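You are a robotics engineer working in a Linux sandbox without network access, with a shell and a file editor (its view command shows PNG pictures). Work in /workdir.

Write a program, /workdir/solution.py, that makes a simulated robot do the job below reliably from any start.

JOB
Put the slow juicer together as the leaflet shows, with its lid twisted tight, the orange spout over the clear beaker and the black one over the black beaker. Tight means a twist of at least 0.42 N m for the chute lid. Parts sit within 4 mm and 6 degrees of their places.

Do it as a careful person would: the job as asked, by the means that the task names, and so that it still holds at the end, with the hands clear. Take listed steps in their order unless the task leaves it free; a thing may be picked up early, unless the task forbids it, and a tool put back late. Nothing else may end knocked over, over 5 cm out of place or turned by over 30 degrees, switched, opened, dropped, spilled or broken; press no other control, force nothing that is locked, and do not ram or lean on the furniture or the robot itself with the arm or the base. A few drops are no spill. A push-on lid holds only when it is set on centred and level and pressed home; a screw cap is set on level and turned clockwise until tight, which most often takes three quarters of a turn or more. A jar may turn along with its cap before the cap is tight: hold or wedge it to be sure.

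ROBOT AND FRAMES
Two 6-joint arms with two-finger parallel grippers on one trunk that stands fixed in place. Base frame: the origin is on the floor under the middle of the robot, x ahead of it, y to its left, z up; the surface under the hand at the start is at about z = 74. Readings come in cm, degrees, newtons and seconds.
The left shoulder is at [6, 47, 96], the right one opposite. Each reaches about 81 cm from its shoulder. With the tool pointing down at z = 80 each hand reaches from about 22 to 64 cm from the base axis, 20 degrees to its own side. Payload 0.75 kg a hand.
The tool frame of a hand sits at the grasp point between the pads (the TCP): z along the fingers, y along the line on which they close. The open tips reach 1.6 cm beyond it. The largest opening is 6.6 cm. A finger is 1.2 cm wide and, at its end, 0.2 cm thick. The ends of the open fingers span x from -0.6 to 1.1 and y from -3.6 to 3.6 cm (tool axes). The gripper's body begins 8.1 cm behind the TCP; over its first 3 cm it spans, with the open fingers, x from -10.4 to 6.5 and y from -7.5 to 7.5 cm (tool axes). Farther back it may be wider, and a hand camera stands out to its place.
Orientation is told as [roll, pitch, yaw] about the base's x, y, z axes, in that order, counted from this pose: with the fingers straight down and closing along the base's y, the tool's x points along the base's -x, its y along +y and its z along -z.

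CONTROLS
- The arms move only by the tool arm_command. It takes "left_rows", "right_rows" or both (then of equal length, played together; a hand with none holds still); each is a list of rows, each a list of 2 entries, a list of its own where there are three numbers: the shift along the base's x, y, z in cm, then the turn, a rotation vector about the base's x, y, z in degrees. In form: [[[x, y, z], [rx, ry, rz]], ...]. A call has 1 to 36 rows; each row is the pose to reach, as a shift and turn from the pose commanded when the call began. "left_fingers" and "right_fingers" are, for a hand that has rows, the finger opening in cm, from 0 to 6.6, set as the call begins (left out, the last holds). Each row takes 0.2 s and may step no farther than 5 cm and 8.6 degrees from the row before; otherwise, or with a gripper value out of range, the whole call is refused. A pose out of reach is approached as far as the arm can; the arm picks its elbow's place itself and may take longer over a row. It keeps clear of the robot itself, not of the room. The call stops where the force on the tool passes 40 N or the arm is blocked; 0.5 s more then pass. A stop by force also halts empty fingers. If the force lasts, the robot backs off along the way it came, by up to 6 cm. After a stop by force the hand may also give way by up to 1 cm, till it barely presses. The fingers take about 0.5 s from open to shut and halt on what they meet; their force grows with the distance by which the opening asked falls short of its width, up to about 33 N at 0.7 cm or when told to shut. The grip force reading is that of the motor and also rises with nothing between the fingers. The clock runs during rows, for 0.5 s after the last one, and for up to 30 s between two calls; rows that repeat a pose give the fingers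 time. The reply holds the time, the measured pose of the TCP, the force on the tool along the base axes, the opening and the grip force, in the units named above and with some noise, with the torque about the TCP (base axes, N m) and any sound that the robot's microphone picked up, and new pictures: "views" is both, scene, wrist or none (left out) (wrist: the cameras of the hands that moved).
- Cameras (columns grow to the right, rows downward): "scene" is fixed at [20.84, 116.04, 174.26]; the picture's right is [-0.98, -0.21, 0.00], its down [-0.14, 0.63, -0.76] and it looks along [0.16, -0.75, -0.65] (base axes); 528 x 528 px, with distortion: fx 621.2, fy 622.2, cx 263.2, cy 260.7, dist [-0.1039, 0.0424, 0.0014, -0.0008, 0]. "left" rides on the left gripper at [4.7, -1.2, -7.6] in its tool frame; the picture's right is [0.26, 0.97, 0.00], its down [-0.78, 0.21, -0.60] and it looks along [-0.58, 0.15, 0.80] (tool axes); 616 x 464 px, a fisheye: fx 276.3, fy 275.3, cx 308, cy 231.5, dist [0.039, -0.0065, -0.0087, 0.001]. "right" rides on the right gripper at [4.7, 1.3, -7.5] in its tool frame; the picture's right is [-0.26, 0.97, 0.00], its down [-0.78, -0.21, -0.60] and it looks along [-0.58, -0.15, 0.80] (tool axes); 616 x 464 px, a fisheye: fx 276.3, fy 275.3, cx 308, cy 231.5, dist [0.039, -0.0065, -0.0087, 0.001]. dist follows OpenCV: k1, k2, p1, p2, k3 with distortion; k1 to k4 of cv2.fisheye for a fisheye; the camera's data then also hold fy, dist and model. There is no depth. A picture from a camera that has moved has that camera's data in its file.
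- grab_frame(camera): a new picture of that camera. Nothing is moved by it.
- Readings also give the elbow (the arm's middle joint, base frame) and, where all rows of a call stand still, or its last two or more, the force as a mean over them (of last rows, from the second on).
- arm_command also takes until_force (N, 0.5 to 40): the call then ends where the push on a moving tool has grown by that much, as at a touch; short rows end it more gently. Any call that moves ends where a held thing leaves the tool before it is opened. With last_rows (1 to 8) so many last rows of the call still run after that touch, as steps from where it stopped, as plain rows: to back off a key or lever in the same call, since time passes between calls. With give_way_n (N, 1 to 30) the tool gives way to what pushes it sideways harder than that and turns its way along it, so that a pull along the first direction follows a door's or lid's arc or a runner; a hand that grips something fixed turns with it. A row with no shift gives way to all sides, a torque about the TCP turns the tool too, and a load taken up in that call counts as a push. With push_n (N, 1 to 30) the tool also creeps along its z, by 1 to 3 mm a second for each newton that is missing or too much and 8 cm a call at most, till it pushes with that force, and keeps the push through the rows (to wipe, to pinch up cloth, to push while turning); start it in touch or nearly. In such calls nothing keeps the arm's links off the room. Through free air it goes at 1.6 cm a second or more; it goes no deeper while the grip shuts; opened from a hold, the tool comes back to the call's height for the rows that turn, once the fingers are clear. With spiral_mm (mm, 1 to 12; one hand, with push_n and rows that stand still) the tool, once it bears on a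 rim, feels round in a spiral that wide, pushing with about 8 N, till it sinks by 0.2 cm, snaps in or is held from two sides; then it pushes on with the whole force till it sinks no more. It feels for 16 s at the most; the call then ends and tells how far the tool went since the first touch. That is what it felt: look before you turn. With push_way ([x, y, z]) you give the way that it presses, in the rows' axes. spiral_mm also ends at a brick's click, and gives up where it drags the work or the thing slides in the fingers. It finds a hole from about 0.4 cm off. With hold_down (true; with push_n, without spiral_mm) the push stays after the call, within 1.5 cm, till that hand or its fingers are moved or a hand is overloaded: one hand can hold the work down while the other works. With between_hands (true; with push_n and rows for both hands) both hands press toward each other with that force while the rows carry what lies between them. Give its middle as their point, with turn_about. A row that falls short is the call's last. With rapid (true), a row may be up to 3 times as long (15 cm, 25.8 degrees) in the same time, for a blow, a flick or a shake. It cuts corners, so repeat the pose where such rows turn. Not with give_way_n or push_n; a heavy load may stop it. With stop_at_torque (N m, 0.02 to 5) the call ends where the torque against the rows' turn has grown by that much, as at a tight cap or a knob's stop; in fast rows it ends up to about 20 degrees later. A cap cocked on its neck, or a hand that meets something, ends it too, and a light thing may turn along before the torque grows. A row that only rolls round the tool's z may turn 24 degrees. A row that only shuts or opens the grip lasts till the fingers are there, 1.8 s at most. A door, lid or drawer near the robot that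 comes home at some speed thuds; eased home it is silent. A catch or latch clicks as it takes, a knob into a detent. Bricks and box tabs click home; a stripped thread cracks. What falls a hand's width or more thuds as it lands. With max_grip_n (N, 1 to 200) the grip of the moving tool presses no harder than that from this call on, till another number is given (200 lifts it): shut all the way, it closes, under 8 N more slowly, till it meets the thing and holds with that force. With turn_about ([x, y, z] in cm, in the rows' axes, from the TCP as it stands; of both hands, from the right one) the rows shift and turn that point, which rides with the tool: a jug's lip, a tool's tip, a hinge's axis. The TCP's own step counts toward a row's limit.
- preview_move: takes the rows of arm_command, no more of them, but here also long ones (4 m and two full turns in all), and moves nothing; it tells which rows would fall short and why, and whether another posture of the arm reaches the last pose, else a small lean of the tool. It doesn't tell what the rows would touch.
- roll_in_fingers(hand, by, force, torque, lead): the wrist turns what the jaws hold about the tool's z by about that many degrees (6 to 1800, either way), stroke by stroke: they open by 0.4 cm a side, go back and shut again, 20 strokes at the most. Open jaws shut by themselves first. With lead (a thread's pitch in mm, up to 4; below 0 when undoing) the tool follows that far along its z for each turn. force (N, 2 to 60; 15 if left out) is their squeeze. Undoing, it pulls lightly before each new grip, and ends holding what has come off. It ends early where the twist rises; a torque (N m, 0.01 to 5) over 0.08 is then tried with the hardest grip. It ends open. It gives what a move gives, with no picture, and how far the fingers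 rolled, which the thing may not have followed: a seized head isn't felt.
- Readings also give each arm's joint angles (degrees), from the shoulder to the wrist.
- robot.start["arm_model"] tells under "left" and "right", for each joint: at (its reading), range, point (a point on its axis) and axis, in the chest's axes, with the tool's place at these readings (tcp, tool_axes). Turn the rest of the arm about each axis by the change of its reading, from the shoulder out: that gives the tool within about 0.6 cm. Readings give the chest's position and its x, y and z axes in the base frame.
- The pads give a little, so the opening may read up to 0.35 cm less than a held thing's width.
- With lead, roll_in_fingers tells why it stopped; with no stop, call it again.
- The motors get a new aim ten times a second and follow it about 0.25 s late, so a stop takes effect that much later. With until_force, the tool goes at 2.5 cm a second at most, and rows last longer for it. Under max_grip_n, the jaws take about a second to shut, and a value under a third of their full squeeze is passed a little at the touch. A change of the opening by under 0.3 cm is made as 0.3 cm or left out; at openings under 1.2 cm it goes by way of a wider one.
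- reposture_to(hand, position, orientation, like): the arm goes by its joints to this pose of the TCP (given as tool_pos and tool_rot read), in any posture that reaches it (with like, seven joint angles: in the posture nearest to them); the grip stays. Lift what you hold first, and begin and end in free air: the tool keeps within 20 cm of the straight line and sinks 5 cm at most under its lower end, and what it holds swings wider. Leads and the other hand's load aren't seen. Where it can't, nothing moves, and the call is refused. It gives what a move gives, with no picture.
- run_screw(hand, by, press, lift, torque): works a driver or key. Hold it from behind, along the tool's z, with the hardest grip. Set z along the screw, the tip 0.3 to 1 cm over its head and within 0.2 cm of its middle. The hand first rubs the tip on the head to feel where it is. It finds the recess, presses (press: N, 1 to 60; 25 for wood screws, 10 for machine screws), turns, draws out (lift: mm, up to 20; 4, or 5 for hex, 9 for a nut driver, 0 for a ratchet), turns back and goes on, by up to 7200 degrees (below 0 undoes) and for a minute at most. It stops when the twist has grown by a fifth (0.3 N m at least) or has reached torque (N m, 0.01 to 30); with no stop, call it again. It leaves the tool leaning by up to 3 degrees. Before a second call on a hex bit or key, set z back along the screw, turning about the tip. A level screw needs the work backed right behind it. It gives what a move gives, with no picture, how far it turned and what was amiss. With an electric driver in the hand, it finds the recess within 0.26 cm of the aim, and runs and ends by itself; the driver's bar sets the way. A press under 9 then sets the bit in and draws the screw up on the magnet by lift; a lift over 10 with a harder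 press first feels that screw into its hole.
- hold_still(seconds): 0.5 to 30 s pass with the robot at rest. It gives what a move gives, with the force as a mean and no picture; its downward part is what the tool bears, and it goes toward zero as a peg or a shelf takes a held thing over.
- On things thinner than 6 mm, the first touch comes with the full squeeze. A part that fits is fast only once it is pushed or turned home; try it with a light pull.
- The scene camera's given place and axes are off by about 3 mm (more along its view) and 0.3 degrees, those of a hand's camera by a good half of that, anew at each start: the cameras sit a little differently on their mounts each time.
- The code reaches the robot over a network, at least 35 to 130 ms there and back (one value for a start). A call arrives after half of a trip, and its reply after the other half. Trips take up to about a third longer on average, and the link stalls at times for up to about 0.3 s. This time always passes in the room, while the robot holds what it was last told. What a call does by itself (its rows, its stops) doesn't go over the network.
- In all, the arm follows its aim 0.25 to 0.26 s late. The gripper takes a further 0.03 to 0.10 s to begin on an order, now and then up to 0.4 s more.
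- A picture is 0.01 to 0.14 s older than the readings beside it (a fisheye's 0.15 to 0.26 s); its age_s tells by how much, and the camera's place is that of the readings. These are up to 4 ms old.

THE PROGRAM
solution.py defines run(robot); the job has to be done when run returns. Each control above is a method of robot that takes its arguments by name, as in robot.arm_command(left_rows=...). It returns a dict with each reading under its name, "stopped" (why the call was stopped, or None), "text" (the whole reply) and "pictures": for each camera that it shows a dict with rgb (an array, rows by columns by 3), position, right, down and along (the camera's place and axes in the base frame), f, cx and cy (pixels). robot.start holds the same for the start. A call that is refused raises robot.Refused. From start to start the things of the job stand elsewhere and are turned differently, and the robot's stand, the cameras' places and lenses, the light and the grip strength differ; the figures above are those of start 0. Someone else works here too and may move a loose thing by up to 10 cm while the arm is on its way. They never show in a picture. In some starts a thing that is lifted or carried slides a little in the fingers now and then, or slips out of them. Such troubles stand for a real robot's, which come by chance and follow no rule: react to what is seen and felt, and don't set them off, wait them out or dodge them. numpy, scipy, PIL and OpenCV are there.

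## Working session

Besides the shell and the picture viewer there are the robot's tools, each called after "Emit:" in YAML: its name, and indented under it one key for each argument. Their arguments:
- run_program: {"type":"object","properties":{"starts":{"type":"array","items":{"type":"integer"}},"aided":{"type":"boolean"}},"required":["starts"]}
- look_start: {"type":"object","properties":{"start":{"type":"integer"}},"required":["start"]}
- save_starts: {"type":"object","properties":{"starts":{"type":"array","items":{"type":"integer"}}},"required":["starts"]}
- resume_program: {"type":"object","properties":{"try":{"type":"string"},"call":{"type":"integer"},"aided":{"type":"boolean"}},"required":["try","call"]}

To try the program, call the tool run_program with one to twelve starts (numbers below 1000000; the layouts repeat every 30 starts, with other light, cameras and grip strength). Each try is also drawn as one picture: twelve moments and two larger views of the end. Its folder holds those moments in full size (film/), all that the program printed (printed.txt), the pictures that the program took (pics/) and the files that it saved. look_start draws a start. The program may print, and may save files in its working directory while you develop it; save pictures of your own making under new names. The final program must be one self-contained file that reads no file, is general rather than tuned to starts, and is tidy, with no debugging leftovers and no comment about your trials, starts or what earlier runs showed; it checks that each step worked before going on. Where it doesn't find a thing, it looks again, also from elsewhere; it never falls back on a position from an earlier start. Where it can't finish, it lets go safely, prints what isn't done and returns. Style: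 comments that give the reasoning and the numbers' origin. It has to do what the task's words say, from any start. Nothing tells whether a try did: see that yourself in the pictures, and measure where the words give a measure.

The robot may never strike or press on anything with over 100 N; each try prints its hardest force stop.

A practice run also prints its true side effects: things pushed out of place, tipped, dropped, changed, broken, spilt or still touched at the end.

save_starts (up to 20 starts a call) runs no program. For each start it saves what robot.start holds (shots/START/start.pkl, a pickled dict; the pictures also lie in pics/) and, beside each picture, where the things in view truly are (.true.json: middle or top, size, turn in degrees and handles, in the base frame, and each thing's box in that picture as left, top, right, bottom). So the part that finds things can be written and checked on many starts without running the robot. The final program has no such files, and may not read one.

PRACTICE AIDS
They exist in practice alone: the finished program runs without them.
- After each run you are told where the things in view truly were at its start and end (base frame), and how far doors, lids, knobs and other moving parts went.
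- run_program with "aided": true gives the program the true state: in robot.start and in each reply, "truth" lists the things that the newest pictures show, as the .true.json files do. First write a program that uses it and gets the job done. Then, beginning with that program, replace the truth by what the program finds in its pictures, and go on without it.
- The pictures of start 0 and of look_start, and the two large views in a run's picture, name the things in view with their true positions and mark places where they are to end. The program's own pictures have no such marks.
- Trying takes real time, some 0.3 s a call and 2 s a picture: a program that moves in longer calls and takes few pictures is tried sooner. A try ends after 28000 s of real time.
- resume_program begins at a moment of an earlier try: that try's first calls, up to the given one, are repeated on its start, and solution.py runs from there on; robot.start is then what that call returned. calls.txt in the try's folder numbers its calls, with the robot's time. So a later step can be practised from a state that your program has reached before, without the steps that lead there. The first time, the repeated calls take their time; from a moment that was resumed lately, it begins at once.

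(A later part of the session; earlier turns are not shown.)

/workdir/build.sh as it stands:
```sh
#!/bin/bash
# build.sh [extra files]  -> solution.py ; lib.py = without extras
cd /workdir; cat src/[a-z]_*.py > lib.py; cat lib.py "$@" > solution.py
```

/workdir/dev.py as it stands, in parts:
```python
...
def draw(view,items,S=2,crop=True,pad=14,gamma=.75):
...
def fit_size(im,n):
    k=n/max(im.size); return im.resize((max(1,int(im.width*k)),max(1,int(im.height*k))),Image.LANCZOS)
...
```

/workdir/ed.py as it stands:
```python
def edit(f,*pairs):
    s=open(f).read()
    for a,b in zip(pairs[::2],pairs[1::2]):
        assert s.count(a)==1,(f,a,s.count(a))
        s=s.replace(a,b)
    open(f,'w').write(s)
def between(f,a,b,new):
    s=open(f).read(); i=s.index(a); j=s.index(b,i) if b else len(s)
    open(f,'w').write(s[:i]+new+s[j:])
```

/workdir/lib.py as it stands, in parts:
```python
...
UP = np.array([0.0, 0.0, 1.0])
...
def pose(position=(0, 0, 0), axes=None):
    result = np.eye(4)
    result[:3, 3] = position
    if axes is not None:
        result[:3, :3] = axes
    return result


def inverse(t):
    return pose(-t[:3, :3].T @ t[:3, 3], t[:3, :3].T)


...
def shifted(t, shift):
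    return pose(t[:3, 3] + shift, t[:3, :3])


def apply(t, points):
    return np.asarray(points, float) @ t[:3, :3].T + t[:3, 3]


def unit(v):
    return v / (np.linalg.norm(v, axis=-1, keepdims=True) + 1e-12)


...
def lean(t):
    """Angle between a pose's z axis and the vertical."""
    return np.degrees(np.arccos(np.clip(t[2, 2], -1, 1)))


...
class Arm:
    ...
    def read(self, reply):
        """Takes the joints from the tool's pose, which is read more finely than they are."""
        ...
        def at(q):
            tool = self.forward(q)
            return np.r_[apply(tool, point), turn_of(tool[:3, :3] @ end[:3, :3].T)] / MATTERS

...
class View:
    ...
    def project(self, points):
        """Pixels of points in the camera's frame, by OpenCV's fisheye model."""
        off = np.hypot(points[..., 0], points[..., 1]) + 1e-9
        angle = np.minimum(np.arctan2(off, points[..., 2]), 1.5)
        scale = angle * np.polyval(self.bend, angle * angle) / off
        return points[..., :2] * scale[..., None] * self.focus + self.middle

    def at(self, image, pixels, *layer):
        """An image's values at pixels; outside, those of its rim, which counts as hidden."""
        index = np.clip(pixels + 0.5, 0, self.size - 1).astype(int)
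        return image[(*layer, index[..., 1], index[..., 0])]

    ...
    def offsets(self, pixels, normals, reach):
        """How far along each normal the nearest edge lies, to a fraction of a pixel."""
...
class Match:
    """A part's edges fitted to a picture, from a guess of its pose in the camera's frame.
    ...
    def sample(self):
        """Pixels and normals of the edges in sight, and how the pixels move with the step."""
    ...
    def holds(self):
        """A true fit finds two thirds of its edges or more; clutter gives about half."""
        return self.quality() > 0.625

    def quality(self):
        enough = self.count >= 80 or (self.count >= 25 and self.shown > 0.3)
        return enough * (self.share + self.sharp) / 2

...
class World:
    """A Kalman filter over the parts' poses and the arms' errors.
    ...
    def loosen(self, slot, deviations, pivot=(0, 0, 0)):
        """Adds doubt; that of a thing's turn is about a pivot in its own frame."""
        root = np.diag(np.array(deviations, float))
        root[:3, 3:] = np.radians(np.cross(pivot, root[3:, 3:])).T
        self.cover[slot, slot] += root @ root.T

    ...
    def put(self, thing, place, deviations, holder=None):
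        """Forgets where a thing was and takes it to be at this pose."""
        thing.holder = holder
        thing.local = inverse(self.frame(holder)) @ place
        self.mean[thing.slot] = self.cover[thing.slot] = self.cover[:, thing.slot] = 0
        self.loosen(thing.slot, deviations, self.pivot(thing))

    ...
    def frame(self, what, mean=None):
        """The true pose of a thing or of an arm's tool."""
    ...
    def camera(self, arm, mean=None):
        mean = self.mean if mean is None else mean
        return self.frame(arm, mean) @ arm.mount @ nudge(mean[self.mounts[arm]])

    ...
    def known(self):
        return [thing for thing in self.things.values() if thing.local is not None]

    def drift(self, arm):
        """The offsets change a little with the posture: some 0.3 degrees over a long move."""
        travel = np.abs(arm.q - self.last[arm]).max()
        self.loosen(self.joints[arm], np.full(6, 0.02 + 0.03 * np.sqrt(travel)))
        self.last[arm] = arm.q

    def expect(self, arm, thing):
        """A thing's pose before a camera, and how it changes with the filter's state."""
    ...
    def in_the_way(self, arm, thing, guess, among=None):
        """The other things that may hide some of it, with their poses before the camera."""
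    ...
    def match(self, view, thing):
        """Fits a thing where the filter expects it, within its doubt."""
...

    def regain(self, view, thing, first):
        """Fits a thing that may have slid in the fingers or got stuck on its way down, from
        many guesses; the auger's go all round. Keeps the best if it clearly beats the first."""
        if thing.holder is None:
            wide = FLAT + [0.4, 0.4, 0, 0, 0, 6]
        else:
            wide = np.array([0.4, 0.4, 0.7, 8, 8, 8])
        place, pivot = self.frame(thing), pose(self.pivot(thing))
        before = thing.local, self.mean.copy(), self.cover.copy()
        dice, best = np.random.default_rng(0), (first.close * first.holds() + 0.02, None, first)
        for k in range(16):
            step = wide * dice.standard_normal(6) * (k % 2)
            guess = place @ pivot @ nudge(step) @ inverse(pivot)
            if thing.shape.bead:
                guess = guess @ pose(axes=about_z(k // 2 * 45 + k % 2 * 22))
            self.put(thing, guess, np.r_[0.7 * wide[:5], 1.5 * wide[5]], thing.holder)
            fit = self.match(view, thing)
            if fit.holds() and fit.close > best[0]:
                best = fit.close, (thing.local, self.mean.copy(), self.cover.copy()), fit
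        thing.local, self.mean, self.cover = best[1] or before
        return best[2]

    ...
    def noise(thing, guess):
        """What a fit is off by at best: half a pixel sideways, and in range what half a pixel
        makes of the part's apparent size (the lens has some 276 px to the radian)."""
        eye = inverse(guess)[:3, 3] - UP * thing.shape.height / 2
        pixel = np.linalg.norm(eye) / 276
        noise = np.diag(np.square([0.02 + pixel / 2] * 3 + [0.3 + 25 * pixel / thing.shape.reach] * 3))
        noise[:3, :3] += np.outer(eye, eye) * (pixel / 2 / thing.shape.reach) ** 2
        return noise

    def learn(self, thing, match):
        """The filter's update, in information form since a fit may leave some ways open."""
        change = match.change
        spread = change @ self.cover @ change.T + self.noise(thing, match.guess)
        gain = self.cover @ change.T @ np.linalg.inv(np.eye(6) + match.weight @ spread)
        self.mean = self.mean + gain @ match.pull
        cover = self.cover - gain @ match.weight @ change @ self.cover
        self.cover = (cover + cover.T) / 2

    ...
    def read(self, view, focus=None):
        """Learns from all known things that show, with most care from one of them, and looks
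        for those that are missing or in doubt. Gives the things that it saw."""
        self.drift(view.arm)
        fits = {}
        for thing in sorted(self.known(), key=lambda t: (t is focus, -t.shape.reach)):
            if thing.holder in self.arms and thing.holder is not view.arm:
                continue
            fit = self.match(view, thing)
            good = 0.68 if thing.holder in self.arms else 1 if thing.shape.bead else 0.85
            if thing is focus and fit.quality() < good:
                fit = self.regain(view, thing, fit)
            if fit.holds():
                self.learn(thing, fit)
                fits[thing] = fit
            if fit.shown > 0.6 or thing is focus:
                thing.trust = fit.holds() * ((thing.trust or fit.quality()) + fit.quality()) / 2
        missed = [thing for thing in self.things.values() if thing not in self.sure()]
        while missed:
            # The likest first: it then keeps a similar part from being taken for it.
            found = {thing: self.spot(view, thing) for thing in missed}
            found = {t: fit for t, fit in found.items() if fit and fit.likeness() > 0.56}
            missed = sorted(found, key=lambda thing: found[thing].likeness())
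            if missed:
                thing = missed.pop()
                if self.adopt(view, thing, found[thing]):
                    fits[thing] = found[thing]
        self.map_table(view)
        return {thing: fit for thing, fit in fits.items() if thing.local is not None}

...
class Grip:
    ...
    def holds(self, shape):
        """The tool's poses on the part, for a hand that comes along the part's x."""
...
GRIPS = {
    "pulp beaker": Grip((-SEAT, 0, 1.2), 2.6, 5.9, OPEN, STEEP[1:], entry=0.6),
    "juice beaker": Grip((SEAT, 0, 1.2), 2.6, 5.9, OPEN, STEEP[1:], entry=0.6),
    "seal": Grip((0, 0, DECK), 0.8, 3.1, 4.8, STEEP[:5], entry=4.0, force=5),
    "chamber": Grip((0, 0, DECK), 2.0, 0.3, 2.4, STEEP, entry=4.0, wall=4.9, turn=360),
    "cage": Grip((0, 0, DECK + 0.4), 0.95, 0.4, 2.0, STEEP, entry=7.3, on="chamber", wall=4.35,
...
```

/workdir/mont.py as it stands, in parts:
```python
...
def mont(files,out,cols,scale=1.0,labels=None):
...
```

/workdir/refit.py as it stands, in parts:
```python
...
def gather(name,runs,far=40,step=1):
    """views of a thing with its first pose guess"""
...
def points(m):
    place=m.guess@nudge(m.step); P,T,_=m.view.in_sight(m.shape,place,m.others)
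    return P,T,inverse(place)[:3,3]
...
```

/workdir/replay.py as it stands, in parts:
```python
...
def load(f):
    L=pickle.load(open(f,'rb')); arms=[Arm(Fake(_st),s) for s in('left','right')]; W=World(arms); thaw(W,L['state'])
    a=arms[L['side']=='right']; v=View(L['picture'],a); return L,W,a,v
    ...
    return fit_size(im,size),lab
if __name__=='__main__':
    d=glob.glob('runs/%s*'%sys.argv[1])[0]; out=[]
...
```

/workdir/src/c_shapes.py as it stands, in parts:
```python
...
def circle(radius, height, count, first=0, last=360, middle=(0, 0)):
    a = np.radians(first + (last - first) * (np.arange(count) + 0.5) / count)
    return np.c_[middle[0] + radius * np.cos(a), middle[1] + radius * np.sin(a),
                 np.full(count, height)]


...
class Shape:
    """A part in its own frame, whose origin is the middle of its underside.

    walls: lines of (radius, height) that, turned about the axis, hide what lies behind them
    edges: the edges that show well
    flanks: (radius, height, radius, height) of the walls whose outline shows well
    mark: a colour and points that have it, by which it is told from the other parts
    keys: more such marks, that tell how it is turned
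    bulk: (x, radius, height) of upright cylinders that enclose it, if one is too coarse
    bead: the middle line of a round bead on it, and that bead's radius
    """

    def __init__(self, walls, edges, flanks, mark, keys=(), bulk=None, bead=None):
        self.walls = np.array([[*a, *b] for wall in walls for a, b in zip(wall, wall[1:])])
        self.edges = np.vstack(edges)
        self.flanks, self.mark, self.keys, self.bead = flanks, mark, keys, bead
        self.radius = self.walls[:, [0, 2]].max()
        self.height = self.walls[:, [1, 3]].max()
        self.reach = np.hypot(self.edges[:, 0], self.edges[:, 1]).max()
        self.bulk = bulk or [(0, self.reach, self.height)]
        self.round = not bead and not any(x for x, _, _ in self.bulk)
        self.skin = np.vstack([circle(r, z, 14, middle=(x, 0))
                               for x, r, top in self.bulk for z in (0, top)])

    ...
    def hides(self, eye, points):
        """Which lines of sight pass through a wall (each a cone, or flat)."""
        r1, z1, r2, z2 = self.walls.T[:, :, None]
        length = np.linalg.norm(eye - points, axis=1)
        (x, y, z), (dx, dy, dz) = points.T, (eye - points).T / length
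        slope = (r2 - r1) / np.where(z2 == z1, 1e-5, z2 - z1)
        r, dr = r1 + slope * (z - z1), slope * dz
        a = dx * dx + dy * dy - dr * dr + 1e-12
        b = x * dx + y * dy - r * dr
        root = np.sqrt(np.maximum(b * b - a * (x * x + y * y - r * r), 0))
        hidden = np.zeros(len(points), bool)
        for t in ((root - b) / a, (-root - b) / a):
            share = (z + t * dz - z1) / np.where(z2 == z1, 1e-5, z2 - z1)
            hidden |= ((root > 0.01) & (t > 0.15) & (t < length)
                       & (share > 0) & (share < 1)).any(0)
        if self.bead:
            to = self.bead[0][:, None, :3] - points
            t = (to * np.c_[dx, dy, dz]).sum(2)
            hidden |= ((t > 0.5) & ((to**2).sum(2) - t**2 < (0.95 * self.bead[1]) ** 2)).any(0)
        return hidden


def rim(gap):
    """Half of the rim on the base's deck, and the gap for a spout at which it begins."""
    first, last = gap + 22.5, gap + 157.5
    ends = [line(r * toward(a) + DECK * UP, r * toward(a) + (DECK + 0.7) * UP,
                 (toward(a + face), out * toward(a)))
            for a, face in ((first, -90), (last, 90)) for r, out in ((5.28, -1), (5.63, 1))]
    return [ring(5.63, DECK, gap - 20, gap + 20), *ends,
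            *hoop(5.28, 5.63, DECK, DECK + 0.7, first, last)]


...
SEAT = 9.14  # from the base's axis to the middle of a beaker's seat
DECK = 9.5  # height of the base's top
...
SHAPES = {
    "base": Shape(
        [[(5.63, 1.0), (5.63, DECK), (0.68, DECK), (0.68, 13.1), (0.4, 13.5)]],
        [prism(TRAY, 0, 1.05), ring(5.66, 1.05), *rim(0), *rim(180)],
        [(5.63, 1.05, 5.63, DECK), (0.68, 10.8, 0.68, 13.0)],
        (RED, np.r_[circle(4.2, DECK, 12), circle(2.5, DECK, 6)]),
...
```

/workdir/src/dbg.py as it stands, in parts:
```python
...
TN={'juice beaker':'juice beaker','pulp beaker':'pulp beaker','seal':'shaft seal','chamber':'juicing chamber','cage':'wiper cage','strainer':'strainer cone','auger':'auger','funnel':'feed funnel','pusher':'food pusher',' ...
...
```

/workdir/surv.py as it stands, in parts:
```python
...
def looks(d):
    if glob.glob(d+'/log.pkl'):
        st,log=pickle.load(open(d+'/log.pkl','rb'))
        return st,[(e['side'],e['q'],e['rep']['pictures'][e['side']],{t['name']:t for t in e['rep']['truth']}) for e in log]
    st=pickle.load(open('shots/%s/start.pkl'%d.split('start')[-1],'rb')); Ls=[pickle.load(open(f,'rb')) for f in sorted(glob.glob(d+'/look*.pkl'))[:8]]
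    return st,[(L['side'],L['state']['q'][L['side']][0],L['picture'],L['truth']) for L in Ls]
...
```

```bash
cd /workdir && ./build.sh && cat > t9.py <<'EOF'
from replay import *
ims=[]
for n in map(int,sys.argv[2:]):
    L,W,a,v=load(glob.glob('runs/%s*'%sys.argv[1])[0]+'/look%03d.pkl'%n); T=L['truth']; foc=W.things[L['focus']]
    print('look',n,'sd joints',np.sqrt(np.diag(W.cover)[W.joints[a]]),'mean',W.mean[W.joints[a]],'mount',W.mean[W.mounts[a]]); ms=[]
    cam=W.camera(a); res={}
    for th in W.known():
        g=inverse(cam)@W.frame(th); m=Match(v,th.shape,g,np.diag([.5,.5,.5,2,2,.01 if th.shape.round else 3])**2,W.in_the_way(a,th,g))
        if m.holds() and TN[th.name] in T:
            mid=UP*th.shape.height/2; tr=np.array(T[TN[th.name]]['centre']); sd=np.sqrt(np.diag(np.linalg.inv(m.weight+m.prior)))
            p=apply(cam@m.pose,mid); ray=unit(p-cam[:3,3])
            print('  ',th.name,'q%.2f n%d'%(m.quality(),m.count),'prior err',apply(W.frame(th),mid)-tr,'fit err',p-tr,'along ray %.2f of %.0f'%((p-tr)@ray,np.linalg.norm(p-cam[:3,3])),'lean %.1f/%s'%(lean(cam@m.pose),T[TN[th.name]]['tilt']),'sd',sd[:5]); ms.append(m)
    W.read(v,foc); print('   after:',*['%s %s'%(th.name,apply(W.frame(th),UP*th.shape.height/2)-T[TN[th.name]]['centre']) for th in W.known() if TN[th.name] in T and (th.holder or th.name=='base')])
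    ims.append(fit_size(draw(v,ms,S=2,pad=10),600))
mont(ims,'v/a.png',2,1)
EOF
rm -f v/a.png; python t9.py 014 444 502
```

```text
look 444 sd joints [0.28 0.34 0.54 0.18 0.33 0.33] mean [-0.23  0.35 -0.88 -1.06  2.05 -0.81] mount [ 0.02  0.03 -0.03  0.23  0.08  0.01]
   chamber q0.89 n135 prior err [0.05 0.08 0.19] fit err [ 0.85  0.51 -0.06] along ray 0.68 of 21 lean 2.6/0 sd [0.05 0.06 0.04 0.23 0.41]
   strainer q0.80 n83 prior err [ 0.02 -0.00  0.12] fit err [0.02 0.47 0.23] along ray -0.10 of 20 lean 0.7/0 sd [0.10 0.28 0.17 0.72 0.79]
   auger q0.93 n92 prior err [-0.07 -0.04  0.04] fit err [-0.24  0.42  0.59] along ray -0.53 of 19 lean 1.4/0 sd [0.11 0.11 0.10 0.51 0.76]
   lid q0.92 n126 prior err [0.11 0.24 0.22] fit err [0.10 0.23 0.21] along ray -0.17 of 8 lean 0.3/2 sd [0.01 0.01 0.01 0.16 0.18]
   after: base [-0.05  0.11  0.09] pulp beaker [ 0.04  0.08 -0.06] juice beaker [ 0.02 -0.05  0.06] chamber [0.07 0.06 0.18] cage [ 0.12 -0.04  0.13] strainer [ 0.03 -0.01  0.11] auger [-0.08  0.00  0.08] lid [-0.50 -0.18  0.45]
look 502 sd joints [0.30 0.42 0.66 0.40 0.45 0.51] mean [ 0.34  0.23 -1.00 -0.86  1.99 -0.68] mount [ 0.01  0.03 -0.04  0.23  0.07  0.01]
   chamber q0.92 n120 prior err [-0.03  0.06  0.18] fit err [-0.03 -0.07  0.18] along ray -0.14 of 21 lean 0.8/0 sd [0.06 0.12 0.08 0.41 0.44]
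   lid q0.94 n91 prior err [-0.50 -0.30  0.50] fit err [-0.47 -0.28  0.50] along ray -0.35 of 8 lean 0.1/1 sd [0.01 0.01 0.01 0.31 0.23]
   after: base [-0.06  0.12  0.09] pulp beaker [ 0.03  0.10 -0.06] juice beaker [ 0.01 -0.04  0.06] chamber [-0.04  0.07  0.18] cage [0.01 0.07 0.13] strainer [-0.08  0.10  0.11] auger [-0.08  0.02  0.08] lid [-0.42 -0.16  0.42]
```

View /workdir/v/a.png

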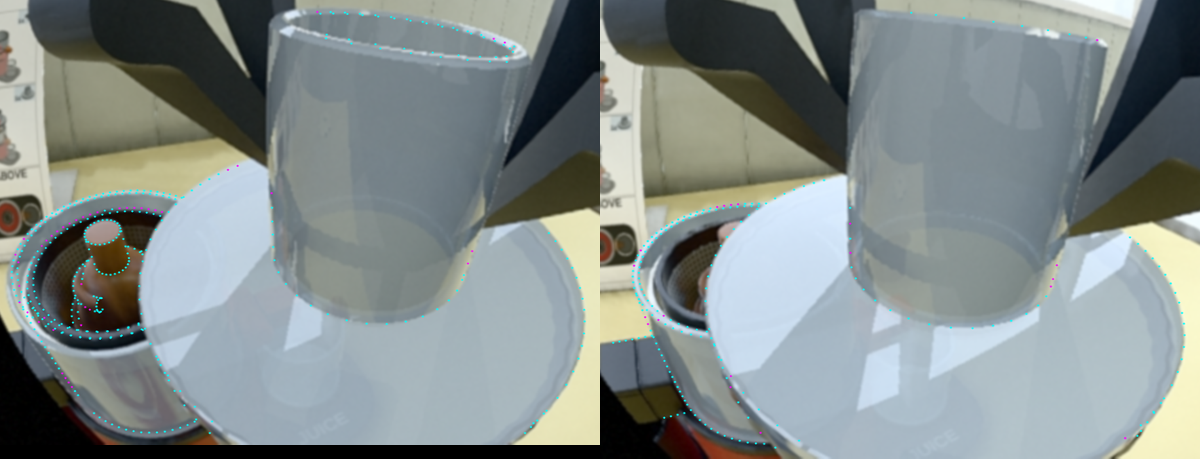

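```bash
cd /workdir && cat > t12.py <<'EOF'
from replay import *
ims=[]
for n in map(int,sys.argv[2:]):
    L,W,a,v=load(glob.glob('runs/%s*'%sys.argv[1])[0]+'/look%03d.pkl'%n); T=L['truth']; cam=W.camera(a); th=W.things['chamber']
    g=inverse(cam)@W.frame(th); oth=W.in_the_way(a,th,g); m=Match(v,th.shape,g,np.diag([.5,.5,.5,2,2,3])**2,oth)
    px=m.sample()[0]; lo=np.maximum(px.min(0)-8,0).astype(int); hi=(px.max(0)+8).astype(int); S=5
    raw=cv2.resize(L['picture']['rgb'],None,fx=S,fy=S,interpolation=cv2.INTER_CUBIC); im=raw.copy()
    for u in px: cv2.circle(im,(int((u[0]+.5)*S*16-8),int((u[1]+.5)*S*16-8)),24,(255,0,255),-1,cv2.LINE_AA,4)
    ims+=[Image.fromarray(i[lo[1]*S:hi[1]*S,lo[0]*S:hi[0]*S][::-1,::-1]) for i in (im,)]
mont(ims,'v/a.png',2,1)
EOF
rm -f v/a.png; python t12.py 014 444 502
```

```text
(no output)
```

View /workdir/v/a.png

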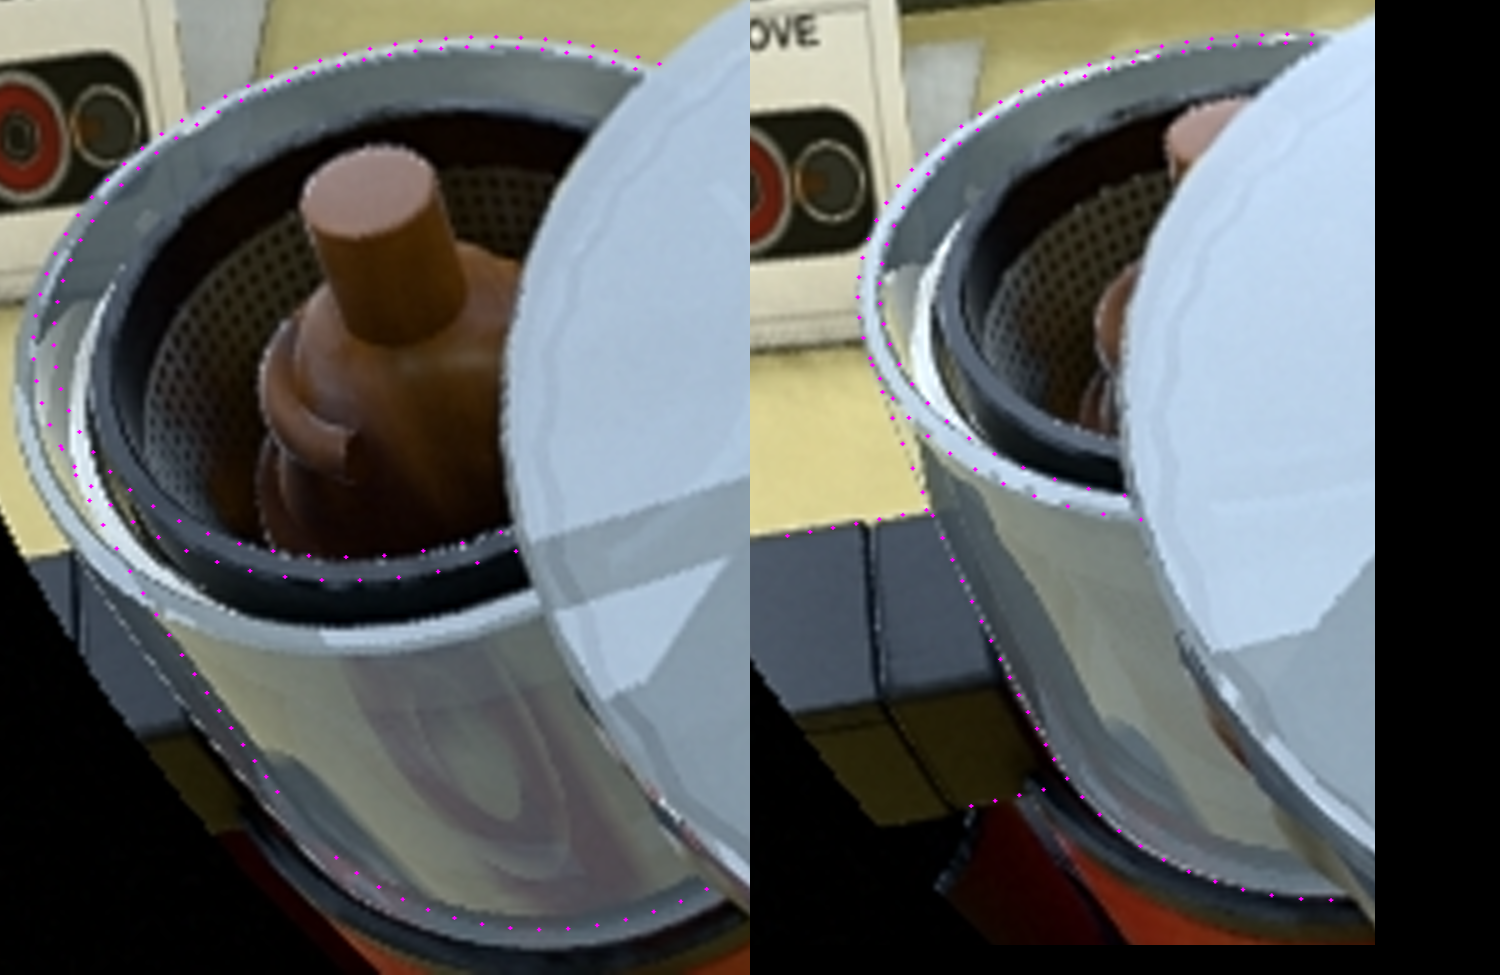

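```bash
cd /workdir && cat > t13.py <<'EOF'
from refit import *
V=gather('base',['012'],34); ims=[]
for v in V: v['m']=Match(v['v'],SHAPES['base'],v['g'],np.diag([.4,.4,.4,1.5,1.5,2])**2,v['oth'])
C=[]
for v in V:
    for x in(-SEAT,SEAT):
        P=circle(3.3,1.3,40,middle=(x,0)); eye=inverse(v['m'].pose)[:3,3]; px=v['v'].project(apply(v['m'].pose,P))
        if v['v'].at(v['v'].free,px).mean()>.9 and SHAPES['base'].hides(eye,P).mean()<.1: C.append((np.linalg.norm(eye-P.mean(0)),v,x,px))
C.sort(key=lambda c:c[0]); S=6
for d,v,x,px in C[:3]:
    lo=np.maximum(px.min(0)-8,0).astype(int); hi=(px.max(0)+8).astype(int)
    im=cv2.resize(v['v'].rgb,None,fx=S,fy=S,interpolation=cv2.INTER_CUBIC).clip(0,255); im=(255*(im/255)**.5).astype(np.uint8)
    for r,z,c in((3.1,1.05,(255,0,0)),(3.4,1.05,(0,255,0)),(3.1,1.5,(255,255,0)),(3.4,1.5,(0,255,255))):
        for u in v['v'].project(apply(v['m'].pose,circle(r,z,36,middle=(x,0)))): cv2.circle(im,(int((u[0]+.5)*S*16-8),int((u[1]+.5)*S*16-8)),20,c,-1,cv2.LINE_AA,4)
    ims.append(fit_size(Image.fromarray(im[lo[1]*S:hi[1]*S,lo[0]*S:hi[0]*S][::-1,::-1]),480)); print(d)
mont(ims,'v/a.png',3,1)
EOF
rm -f v/a.png; python t13.py
```

```text
25.07307532175713
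25.15182605270595
25.368147652557813
```

View /workdir/v/a.png

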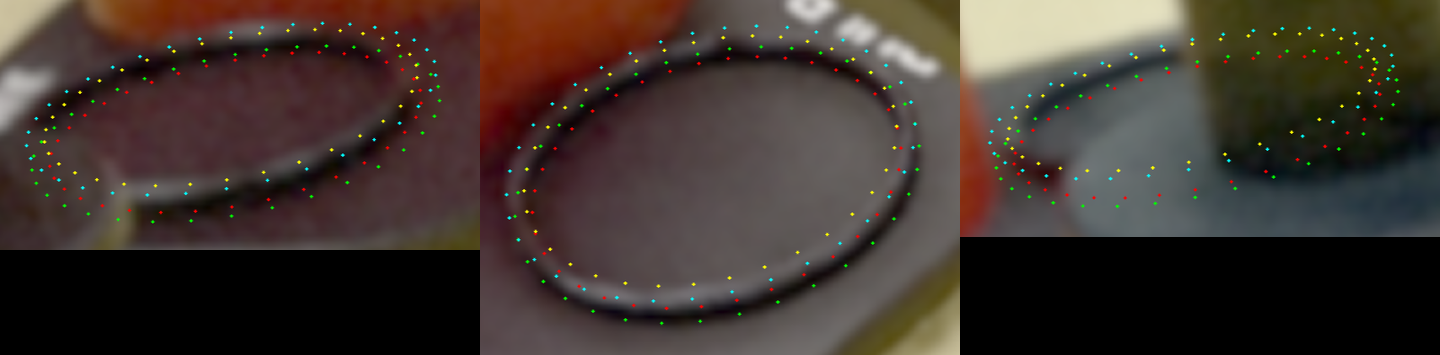

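```bash
cd /workdir && python - <<'EOF'
from ed import *
edit('src/c_shapes.py',
'''    walls: lines of (radius, height) that, turned about the axis, hide what lies behind them
''','''    walls: lines of (radius, height) that, turned about the axis, hide what lies behind them;
        a third number shifts the axis along x
''',
'''        self.walls = np.array([[*a, *b] for wall in walls for a, b in zip(wall, wall[1:])])
''','''        self.walls = np.array([[*a[:2], *b[:2], sum(a[2:])]
                               for wall in walls for a, b in zip(wall, wall[1:])])
''',
'''        r1, z1, r2, z2 = self.walls.T[:, :, None]
        length = np.linalg.norm(eye - points, axis=1)
        (x, y, z), (dx, dy, dz) = points.T, (eye - points).T / length
''','''        r1, z1, r2, z2, shift = self.walls.T[:, :, None]
        length = np.linalg.norm(eye - points, axis=1)
        (x, y, z), (dx, dy, dz) = points.T, (eye - points).T / length
        x = x - shift
''',
'''        [[(5.63, 1.0), (5.63, DECK), (0.68, DECK), (0.68, 13.1), (0.4, 13.5)]],
''','''        [[(5.63, 1.0), (5.63, DECK + 0.7), (5.28, DECK + 0.7), (5.28, DECK), (0.68, DECK),
          (0.68, 13.1), (0.4, 13.5)],
         *([(3.1, 1.0, x), (3.1, 1.45, x), (3.35, 1.45, x)] for x in (-SEAT, SEAT))],
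''',
'''def rim(gap):''','''class Stack:
    """Shapes, each with its pose, taken as one. Fitted alone, a part might take a neighbour's
    rim for its own."""

    def __init__(self, parts):
        self.parts = [(shape, place, inverse(place)) for shape, place in parts]

    def outline(self, eye):
        edges = [(place, shape.outline(apply(back, eye))) for shape, place, back in self.parts]
        return (np.vstack([apply(place, points) for place, (points, _) in edges]),
                np.vstack([tangents @ place[:3, :3].T for place, (_, tangents) in edges]))

    def hides(self, eye, points):
        hidden = np.zeros(len(points), bool)
        for shape, _, back in self.parts:
            hidden[~hidden] = shape.hides(apply(back, eye), apply(back, points[~hidden]))
        return hidden


def rim(gap):''')
edit('src/e_world.py',
'''    def regain(self''','''    def match_stack(self, view):
        """Fits the base with all that is on it, which brings the single fits near enough."""
        base = self.things["base"]
        parts = [thing for thing in self.known() if thing.holder is base]
        if not parts:
            return
        guess, change = self.expect(view.arm, base)
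        back, camera = inverse(self.frame(base)), inverse(self.camera(view.arm))
        stack = Stack([(thing.shape, back @ self.frame(thing)) for thing in [base, *parts]])
        others = [(thing.shape, camera @ self.frame(thing)) for thing in self.known()
                  if thing is not base and thing not in parts]
        noise = np.diag([0.12, 0.12, 0.12, 0.5, 0.5, 1]) ** 2
        fit = Match(view, stack, guess, change @ self.cover @ change.T + noise, others)
        if fit.holds():
            self.update(change, noise, fit)

    def regain(self''',
'''    def learn(self, thing, match):
        """The filter's update, in information form since a fit may leave some ways open."""
        change = match.change
        spread = change @ self.cover @ change.T + self.noise(thing, match.guess)
''','''    def learn(self, thing, match):
        self.update(match.change, self.noise(thing, match.guess), match)

    def update(self, change, noise, match):
        """The filter's update, in information form since a fit may leave some ways open."""
        spread = change @ self.cover @ change.T + noise
''',
'''        self.drift(view.arm)
        fits = {}
''','''        self.drift(view.arm)
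        self.match_stack(view)
        fits = {}
''',
'''(pixel / 2 / thing.shape.reach) ** 2''','''(pixel / 2 / thing.shape.radius) ** 2''')
EOF
./build.sh; cat > ev.py <<'EOF'
# per look: things put at their true places, arm offsets disturbed; error of the held thing against what it goes on
from replay import *
import lib
def cases(runs):
    for r in runs:
        d=glob.glob('runs/%s*'%r)[0]; T={}
        for f in sorted(glob.glob(d+'/look*.pkl')):
            L=pickle.load(open(f,'rb')); T.update(L['truth']); h=[n for n,(hh,l) in L['state']['things'].items() if hh==L['side']]
            if h and TN[h[0]] in L['truth'] and TN['base'] in L['truth'] and np.linalg.norm(np.subtract(L['truth'][TN[h[0]]]['centre'],T[TN['base']]['centre'])[:2])<16: yield f,h[0],dict(T)
def one(f,h,T,dice,patch=None):
    L,W,a,v=load(f); H=W.things[h]; mid=lambda t:apply(W.frame(t),UP*t.shape.height/2); true=lambda t:np.array(T[TN[t.name]]['centre'])+UP*(.04 if t.name in('base','chamber','auger') else 0)
    for th in sorted(W.known(),key=lambda t:t.holder is not None):
        if th is not H and TN[th.name] in T: W.put(th,shifted(W.frame(th),true(th)-mid(th)),[.07,.07,.04,.2,.2,1],th.holder)
    s=W.joints[a]; W.cover[s]=W.cover[:,s]=0; W.loosen(s,[.3]*6); W.last[a]=a.q
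    for _ in range(3):
        e=true(H)-mid(H); J=[]
        for k in range(3): W.mean[s.start+k]+=.01; J.append((true(H)-e-mid(H))/-.01); W.mean[s.start+k]-=.01
        W.mean[s.start:s.start+3]+=np.linalg.solve(np.array(J).T,e)
    W.mean[s]+=.22*dice.standard_normal(6); e0=mid(H)-true(H)
    fits=W.read(v,H); on=W.things[GRIPS[h].on]; e=(mid(H)-true(H))-(mid(on)-true(on))
    return e0,e,[t.name[:4] for t in fits if t is not H]
if __name__=='__main__':
    if 'nostack' in sys.argv: lib.World.match_stack=lambda s,v:None
    dice=np.random.default_rng(0); E=[]; t0=time.time()
    for f,h,T in cases(['010','011','014']):
        e0,e,fs=one(f,h,T,dice); E.append(np.r_[e0,e])
        if np.hypot(*e[:2])>.2 or abs(e[2])>.2: print(f[5:8],f[-7:-4],h,e0,e,*fs)
    E=np.array(E); print(len(E),'rms',np.sqrt((E**2).mean(0)),'mean',E.mean(0),'%.0fs'%(time.time()-t0))
EOF
(export OMP_NUM_THREADS=1; python ev.py > /tmp/a.txt 2>&1 & python ev.py nostack > /tmp/b.txt 2>&1; wait); cat /tmp/a.txt; echo; tail -1 /tmp/b.txt; wc -l /tmp/b.txt
```

```text
010 093 seal [-0.07 -0.20  0.12] [ 0.35 -0.04 -0.20] base cham cage stra pulp juic
010 096 seal [0.16 0.14 0.06] [ 0.41 -0.05 -0.29] base cham cage stra pulp juic
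011 243 auger [-0.16  0.01 -0.11] [-0.20 -0.11  0.19] cham lid stra pulp push
011 281 lid [ 0.17  0.12 -0.21] [ 0.15  0.14 -0.21]
011 284 lid [ 0.10  0.07 -0.34] [ 0.09  0.07 -0.34]
011 295 lid [ 0.08 -0.01  0.33] [0.15 0.02 1.84]
011 299 lid [0.10 0.10 0.13] [-0.00  0.30  2.11]
011 312 lid [ 0.44  0.33 -0.01] [ 0.41  0.40 -0.06]
011 324 lid [-0.29 -0.04 -0.03] [-0.32 -0.06  0.04]
011 335 lid [-0.07 -0.04 -0.24] [-0.29  0.88 -0.21]
011 348 lid [0.41 0.21 0.03] [0.44 1.25 0.11]
011 360 lid [-0.22 -0.04 -0.33] [-0.29  0.69 -0.47]
011 372 lid [ 0.37  0.40 -0.35] [ 0.49  0.51 -0.40]
011 383 lid [ 0.09 -0.19  0.41] [ 0.22 -0.41  0.45]
011 435 pusher [-0.35  0.18 -0.42] [-0.14 -0.07  0.28] funn
011 438 pusher [-0.03  0.33  0.35] [-0.03 -0.06  0.20] funn
014 243 auger [ 0.02 -0.06  0.14] [-0.03 -0.05  0.21] base cham funn push
014 282 auger [-0.06  0.07  0.07] [-0.06 -0.20  0.20] cham funn stra
014 298 auger [-0.02  0.08 -0.40] [ 0.02 -0.28  0.21] cham funn stra
014 308 auger [-0.03  0.23  0.35] [-0.09 -0.24  0.15] cham stra
014 321 auger [ 0.09 -0.17  0.26] [ 0.05 -0.18  0.20] lid
014 409 auger [-0.01  0.14  0.33] [-0.35 -0.10  0.32] cham stra push
014 447 lid [ 0.21  0.14 -0.03] [ 0.21  0.16 -0.03]
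014 475 lid [-0.25 -0.19  0.15] [-0.26 -0.19  0.15]
014 489 lid [ 0.22  0.14 -0.18] [ 0.25  0.14 -0.18]
014 496 lid [-0.19 -0.11 -0.04] [-0.18 -0.10 -0.04]
014 499 lid [-0.09  0.01  0.26] [-0.09 -0.00  0.30]
014 505 lid [-0.19 -0.21 -0.02] [-0.21 -0.22 -0.02]
014 516 lid [-0.30 -0.45  0.11] [-0.35 -0.43  0.10]
014 527 lid [-0.30 -0.23  0.03] [-0.24 -0.19  0.08]
014 539 lid [ 0.24  0.28 -0.61] [ 0.26  0.21 -0.55]
61 rms [0.21 0.18 0.27 0.19 0.27 0.40] mean [ 0.01  0.03 -0.03  0.00  0.01  0.09] 24s

61 rms [0.21 0.18 0.27 0.19 0.27 0.41] mean [ 0.01  0.03 -0.03  0.01  0.01  0.08] 19s
34 /tmp/b.txt
```

```bash
cd /workdir && python - <<'EOF'
from ed import *
edit('ev.py',"['010','011','014']","['010','014']","e0,e,fs=one(f,h,T,dice); E.append(np.r_[e0,e])\n        if np.hypot(*e[:2])>.2 or abs(e[2])>.2:","e0,e,fs=one(f,h,T,dice)\n        if not set(fs)&{'base','cham','stra'}: continue\n        E.append(np.r_[e0,e])\n        if 'all' in sys.argv:")
EOF
(export OMP_NUM_THREADS=1; python ev.py all > /tmp/a.txt 2>&1 & python ev.py nostack > /tmp/b.txt 2>&1; wait); cat /tmp/a.txt;  tail -1 /tmp/b.txt; rm -f v/a.png; python t9.py 010 93 96 | cut -c1-170
```

```text
010 039 pulp beaker [-0.04 -0.00 -0.04] [ 0.06  0.12 -0.02] base funn stra push
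010 042 pulp beaker [-0.08 -0.19 -0.12] [ 0.07 -0.03 -0.04] base funn stra push
010 065 juice beaker [ 0.52 -0.29  0.20] [ 0.03 -0.09 -0.07] base funn push
010 068 juice beaker [-0.09  0.13 -0.17] [ 0.03 -0.01 -0.04] base funn push
010 093 seal [-0.07 -0.20  0.12] [ 0.35 -0.04 -0.20] base cham cage stra pulp juic
010 096 seal [0.16 0.14 0.06] [ 0.41 -0.05 -0.29] base cham cage stra pulp juic
010 125 chamber [ 0.01 -0.00 -0.10] [ 0.04  0.00 -0.06] base cage stra juic
010 128 chamber [-0.35 -0.06 -0.28] [-0.07  0.05 -0.02] cage stra juic
010 162 cage [-0.24  0.19 -0.35] [ 0.08  0.05 -0.01] base cham funn pulp push seal
010 165 cage [ 0.23 -0.11 -0.13] [0.11 0.02 0.02] base cham pulp push seal
010 202 strainer [ 0.00 -0.21  0.02] [-0.09 -0.01  0.07] base cham funn pulp push seal
010 205 strainer [-0.17  0.07 -0.40] [-0.06  0.00  0.12] base cham funn cage pulp seal
014 243 auger [-0.17  0.00 -0.14] [-0.07 -0.01  0.20] base cham funn push
014 246 auger [ 0.05 -0.02 -0.50] [ 0.03 -0.03  0.00] stra
014 265 auger [ 0.14 -0.14 -0.18] [ 0.02 -0.13  0.09] cham funn stra
014 276 auger [ 0.06 -0.10 -0.33] [-0.05 -0.15  0.15] cham funn stra
014 282 auger [0.10 0.02 0.29] [-0.05 -0.20  0.20] cham funn stra
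014 298 auger [ 0.08 -0.12  0.10] [-0.02 -0.29  0.23] cham funn stra
014 308 auger [ 0.43 -0.32  0.00] [-0.08 -0.25  0.16] cham stra
014 318 auger [-0.32  0.05 -0.04] [-0.06 -0.17  0.13] cham lid
014 324 auger [ 0.38 -0.09  0.09] [-0.11  0.08  0.14] base cham lid stra pulp juic push
014 358 auger [ 0.34 -0.41 -0.36] [-0.07 -0.08  0.13] cham lid stra pulp push
014 361 auger [0.08 0.25 0.39] [-0.06 -0.04  0.07] base cham lid pulp juic push
014 364 auger [ 0.13 -0.03  0.12] [-0.05 -0.06  0.07] cham lid push
014 379 auger [0.15 0.01 0.23] [-0.00 -0.08  0.08] cham stra pulp push
014 399 auger [-0.02 -0.25 -0.23] [ 0.02 -0.07  0.10] cham lid stra pulp push
014 409 auger [-0.40  0.09 -0.42] [-0.35 -0.15  0.33] cham stra push
014 444 lid [-0.09 -0.30  0.33] [-0.00 -0.16  0.00] cham stra auge
014 502 lid [0.16 0.12 0.31] [-0.05 -0.22  0.14] cham
29 rms [0.22 0.17 0.25 0.13 0.12 0.14] mean [ 0.03 -0.06 -0.05 -0.00 -0.07  0.06] 14s
28 rms [0.23 0.18 0.23 0.13 0.12 0.14] mean [ 0.03 -0.06 -0.04  0.01 -0.07  0.05] 11s
look 93 sd joints [0.34 0.40 0.56 0.38 0.40 0.51] mean [-0.43  0.39 -0.87 -0.69  1.74 -0.53] mount [0.10 0.02 0.01 0.21 0.07 0.03]
   base q0.94 n192 prior err [0.06 0.00 0.07] fit err [0.16 0.32 0.17] along ray -0.09 of 19 lean 0.4/0 sd [0.02 0.04 0.03 0.22 0.14]
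   pulp beaker q0.93 n92 prior err [ 0.09 -0.13 -0.15] fit err [ 0.04  0.35 -0.16] along ray 0.27 of 22 lean 2.5/0 sd [0.06 0.05 0.07 0.49 0.42]
   juice beaker q0.98 n63 prior err [ 0.03 -0.10 -0.04] fit err [ 0.53 -0.09 -0.16] along ray 0.40 of 24 lean 1.4/0 sd [0.09 0.09 0.10 0.71 0.48]
   seal q0.90 n45 prior err [0.42 0.30 0.12] fit err [ 0.74  0.25 -0.16] along ray 0.65 of 11 lean 1.5/1 sd [0.07 0.11 0.08 1.08 1.24]
   chamber q0.91 n127 prior err [0.07 0.41 0.06] fit err [-0.26  0.71 -0.10] along ray 0.46 of 36 lean 0.2/0 sd [0.14 0.19 0.15 0.51 0.43]
   cage q0.82 n223 prior err [ 0.22 -0.32 -0.00] fit err [0.54 0.30 0.28] along ray -0.15 of 35 lean 0.3/0 sd [0.07 0.11 0.07 0.33 0.34]
   strainer q0.95 n197 prior err [ 0.20 -0.35  0.01] fit err [ 0.97 -0.20  0.12] along ray 0.48 of 48 lean 0.4/0 sd [0.11 0.22 0.09 0.47 0.51]
   after: base [0.03 0.08 0.07] pulp beaker [ 0.03  0.03 -0.11] juice beaker [ 0.01 -0.07  0.03] seal [ 0.38  0.06 -0.12]
look 96 sd joints [0.21 0.33 0.56 0.33 0.32 0.42] mean [-0.15  0.41 -0.74 -0.74  1.47 -1.14] mount [0.08 0.04 0.02 0.20 0.07 0.03]
   base q0.98 n117 prior err [0.03 0.07 0.07] fit err [-0.03  0.13  0.12] along ray -0.13 of 17 lean 0.5/0 sd [0.02 0.06 0.03 0.36 0.14]
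   pulp beaker q0.97 n71 prior err [ 0.03  0.03 -0.10] fit err [-0.01  0.18 -0.16] along ray 0.19 of 20 lean 1.9/0 sd [0.08 0.05 0.06 0.50 0.45]
   juice beaker q0.97 n61 prior err [ 0.02 -0.08  0.05] fit err [ 0.12 -0.27 -0.20] along ray 0.34 of 22 lean 1.1/0 sd [0.08 0.09 0.08 0.67 0.44]
   seal q0.87 n45 prior err [ 0.24  0.07 -0.18] fit err [ 0.53 -0.02 -0.31] along ray 0.61 of 11 lean 0.9/0 sd [0.08 0.11 0.08 1.09 1.26]
   chamber q0.94 n105 prior err [0.06 0.45 0.06] fit err [ 0.07  0.47 -0.08] along ray 0.43 of 35 lean 0.5/0 sd [0.15 0.23 0.18 0.67 0.47]
   cage q0.85 n220 prior err [ 0.21 -0.25 -0.01] fit err [-0.00  0.05  0.16] along ray -0.13 of 33 lean 0.8/0 sd [0.05 0.10 0.06 0.29 0.30]
   strainer q0.96 n200 prior err [ 0.19 -0.29  0.01] fit err [ 0.13 -0.51  0.00] along ray 0.48 of 46 lean 0.2/0 sd [0.10 0.21 0.08 0.44 0.49]
   after: base [0.01 0.13 0.07] pulp beaker [-0.01  0.11 -0.09] juice beaker [ 0.01 -0.04  0.04] seal [ 0.39  0.06 -0.21]
```

View /workdir/v/a.png

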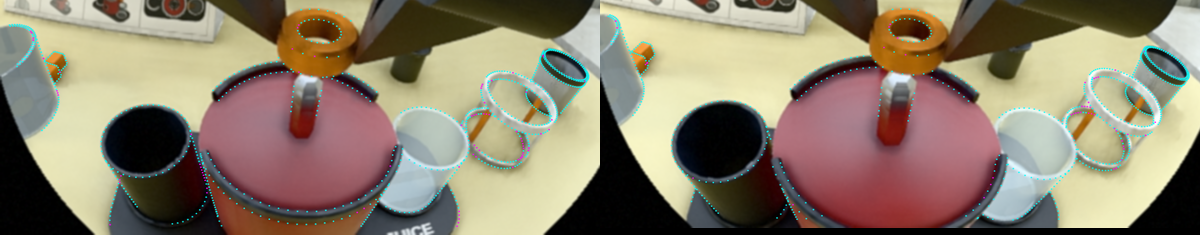

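```bash
cd /workdir && grep -n "seal" runs/010_start30/printed.txt | head -12 | cut -c1-200; cat > zoom.py <<'EOF'
from replay import *
ims=[]; name=sys.argv[2].replace('_',' '); S=int(sys.argv[3])
for n in map(int,sys.argv[4:]):
    L,W,a,v=load(glob.glob('runs/%s*'%sys.argv[1])[0]+'/look%03d.pkl'%n); th=W.things[name]; fits=W.read(v,th); m=fits.get(th) or W.match(v,th)
    px=m.sample()[0]; lo=np.maximum(px.min(0)-14,0).astype(int); hi=(px.max(0)+14).astype(int)
    im=cv2.resize(L['picture']['rgb'],None,fx=S,fy=S,interpolation=cv2.INTER_CUBIC); im=(255*(im/255)**.75).astype(np.uint8)
    for u,o in zip(px,v.offsets(px,m.sample()[1],2)): cv2.circle(im,(int((u[0]+.5)*S*16-8),int((u[1]+.5)*S*16-8)),20,(0,255,255) if abs(o)<1.5 else (255,0,255),-1,cv2.LINE_AA,4)
    ims.append(fit_size(Image.fromarray(im[lo[1]*S:hi[1]*S,lo[0]*S:hi[0]*S][::-1,::-1]),440))
mont(ims,'v/a.png',3,1)
EOF
rm -f v/a.png; ls runs/010_start30/look0[89]*; python zoom.py 010 seal 5 85 90 96
```

```text
27:== [78] seal: left tilt 30 az 49>-20 cost 2.4 
28:  [82] t122 look l:seal87/91 | rel [-4.70 39.06  0.47] lean 0.0 err [-0.10  0.26 -0.08] truelean 0
29:  [85] t125 look l:seal82/94 | rel [-4.65 39.09  0.46] lean 0.0 err [-0.05  0.29 -0.09] truelean 0
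30:  [90] t131 look l:seal67/60 | rel [-4.55 39.34  3.48] lean 1.0 err [-0.05  0.54 -0.07] truelean 1 w2.67
31:  [93] t136 look l:base85/85 pulp93/94 juic97/94 seal78/74 | rel [-2.03  0.44 16.99] lean 1.1 err [ 0.27  0.04 -0.16] truelean 1 w2.67
32:  [96] t139 look l:base82/82 pulp99/95 juic98/94 seal84/73 | rel [ 0.23 -0.11 15.20] lean 0.7 err [ 0.43 -0.11 -0.35] truelean 0 w2.67
42:  [110] t154 look l:base79/82 pulp99/95 juic100/98 seal91/93 | rel [ 0.02 -0.04  9.98] lean 0.1 err [ 0.02 -0.04 -0.07] truelean 0
75:  [187] t242 look r:base80/75 cham87/85 cage93/91 pulp85/79 juic75/72 seal83/95 | rel [-0.04 -0.02 13.15] lean 1.3 err [ 0.26 -0.02  0.00] truelean 0
80:  [202] t265 look r:base83/78 cham86/86 pulp86/80 seal96/93 stra85/89 | rel [-0.29 -1.26 24.10] lean 0.8 err [ 0.01 -0.26  0.35] truelean 1 w0.36
81:  [205] t268 look r:base78/75 cham91/90 cage78/76 pulp89/71 seal85/90 stra84/91 | rel [-0.10 -0.19 21.74] lean 0.6 err [-0.00 -0.19  0.39] truelean 1 w0.36
runs/010_start30/look082.pkl
runs/010_start30/look085.pkl
runs/010_start30/look090.pkl
runs/010_start30/look093.pkl
runs/010_start30/look096.pkl
```

View /workdir/v/a.png

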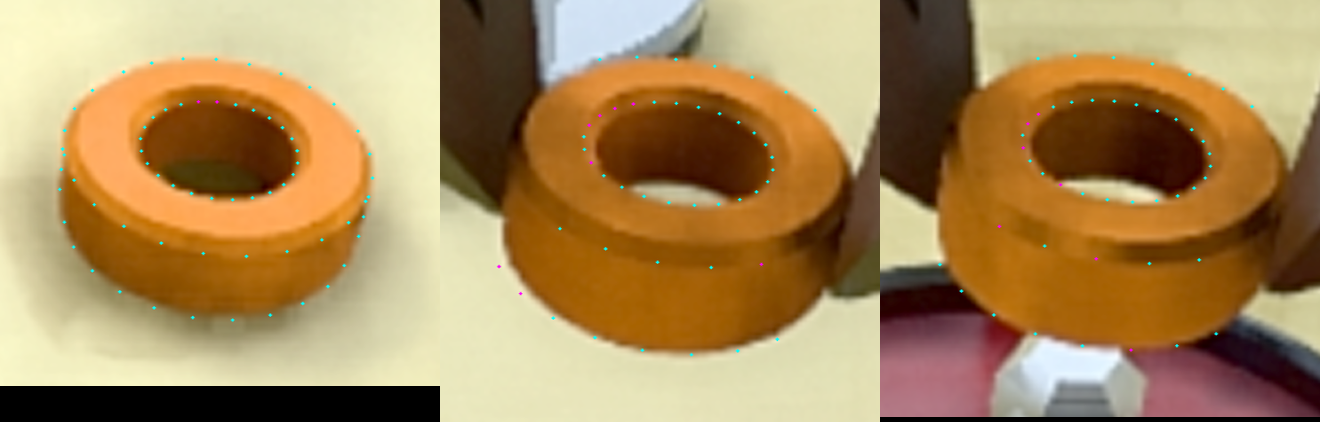

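```bash
cd /workdir && python - <<'EOF'
from ed import *
edit('src/c_shapes.py',"(shape, place, inverse(place)) for shape, place in parts]","(shape, place, np.linalg.inv(place)) for shape, place in parts]")
EOF
./build.sh; cat > t14.py <<'EOF'
from replay import *
for n in (90,93,96):
    L,W,a,v=load('runs/010_start30/look%03d.pkl'%n); th=W.things['seal']; W.read(v,th); g=inverse(W.camera(a))@W.frame(th); y=(inverse(W.frame(th))@W.frame(a))[:3,1]; x=np.cross(y,UP); out=[]
    for sy,sx,sz in((1,1,1),(.95,1,1),(.9,1,1),(.86,1,1),(.9,1.05,1),(.9,1.05,1.05),(.93,1.03,1.03)):
        S=Stack([(th.shape,pose(axes=sy*np.outer(y,y)+sx*np.outer(x,x)+sz*np.outer(UP,UP)))]); m=Match(v,S,g,np.diag([.4,.4,.4,3,3,.01])**2)
        e=apply(W.camera(a)@m.pose,UP*.5)-L['truth']['shaft seal']['centre']
        out.append('(%.2f %.2f %.2f) c%.2f r%+.2f'%(sy,sx,sz,m.close,e@unit(W.frame(th)[:3,3]-W.camera(a)[:3,3])))
    print(n,*out)
EOF
python t14.py
```

```text
90 (1.00 1.00 1.00) c0.58 r+0.90 (0.95 1.00 1.00) c0.74 r+0.76 (0.90 1.00 1.00) c0.80 r+0.57 (0.86 1.00 1.00) c0.67 r+0.40 (0.90 1.05 1.00) c0.73 r+0.69 (0.90 1.05 1.05) c0.67 r+0.80 (0.93 1.03 1.03) c0.79 r+0.86
93 (1.00 1.00 1.00) c0.64 r+0.62 (0.95 1.00 1.00) c0.80 r+0.51 (0.90 1.00 1.00) c0.81 r+0.30 (0.86 1.00 1.00) c0.67 r+0.10 (0.90 1.05 1.00) c0.73 r+0.41 (0.90 1.05 1.05) c0.72 r+0.44 (0.93 1.03 1.03) c0.81 r+0.58
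96 (1.00 1.00 1.00) c0.62 r+0.62 (0.95 1.00 1.00) c0.78 r+0.49 (0.90 1.00 1.00) c0.84 r+0.32 (0.86 1.00 1.00) c0.68 r+0.16 (0.90 1.05 1.00) c0.75 r+0.42 (0.90 1.05 1.05) c0.70 r+0.54 (0.93 1.03 1.03) c0.84 r+0.60
```

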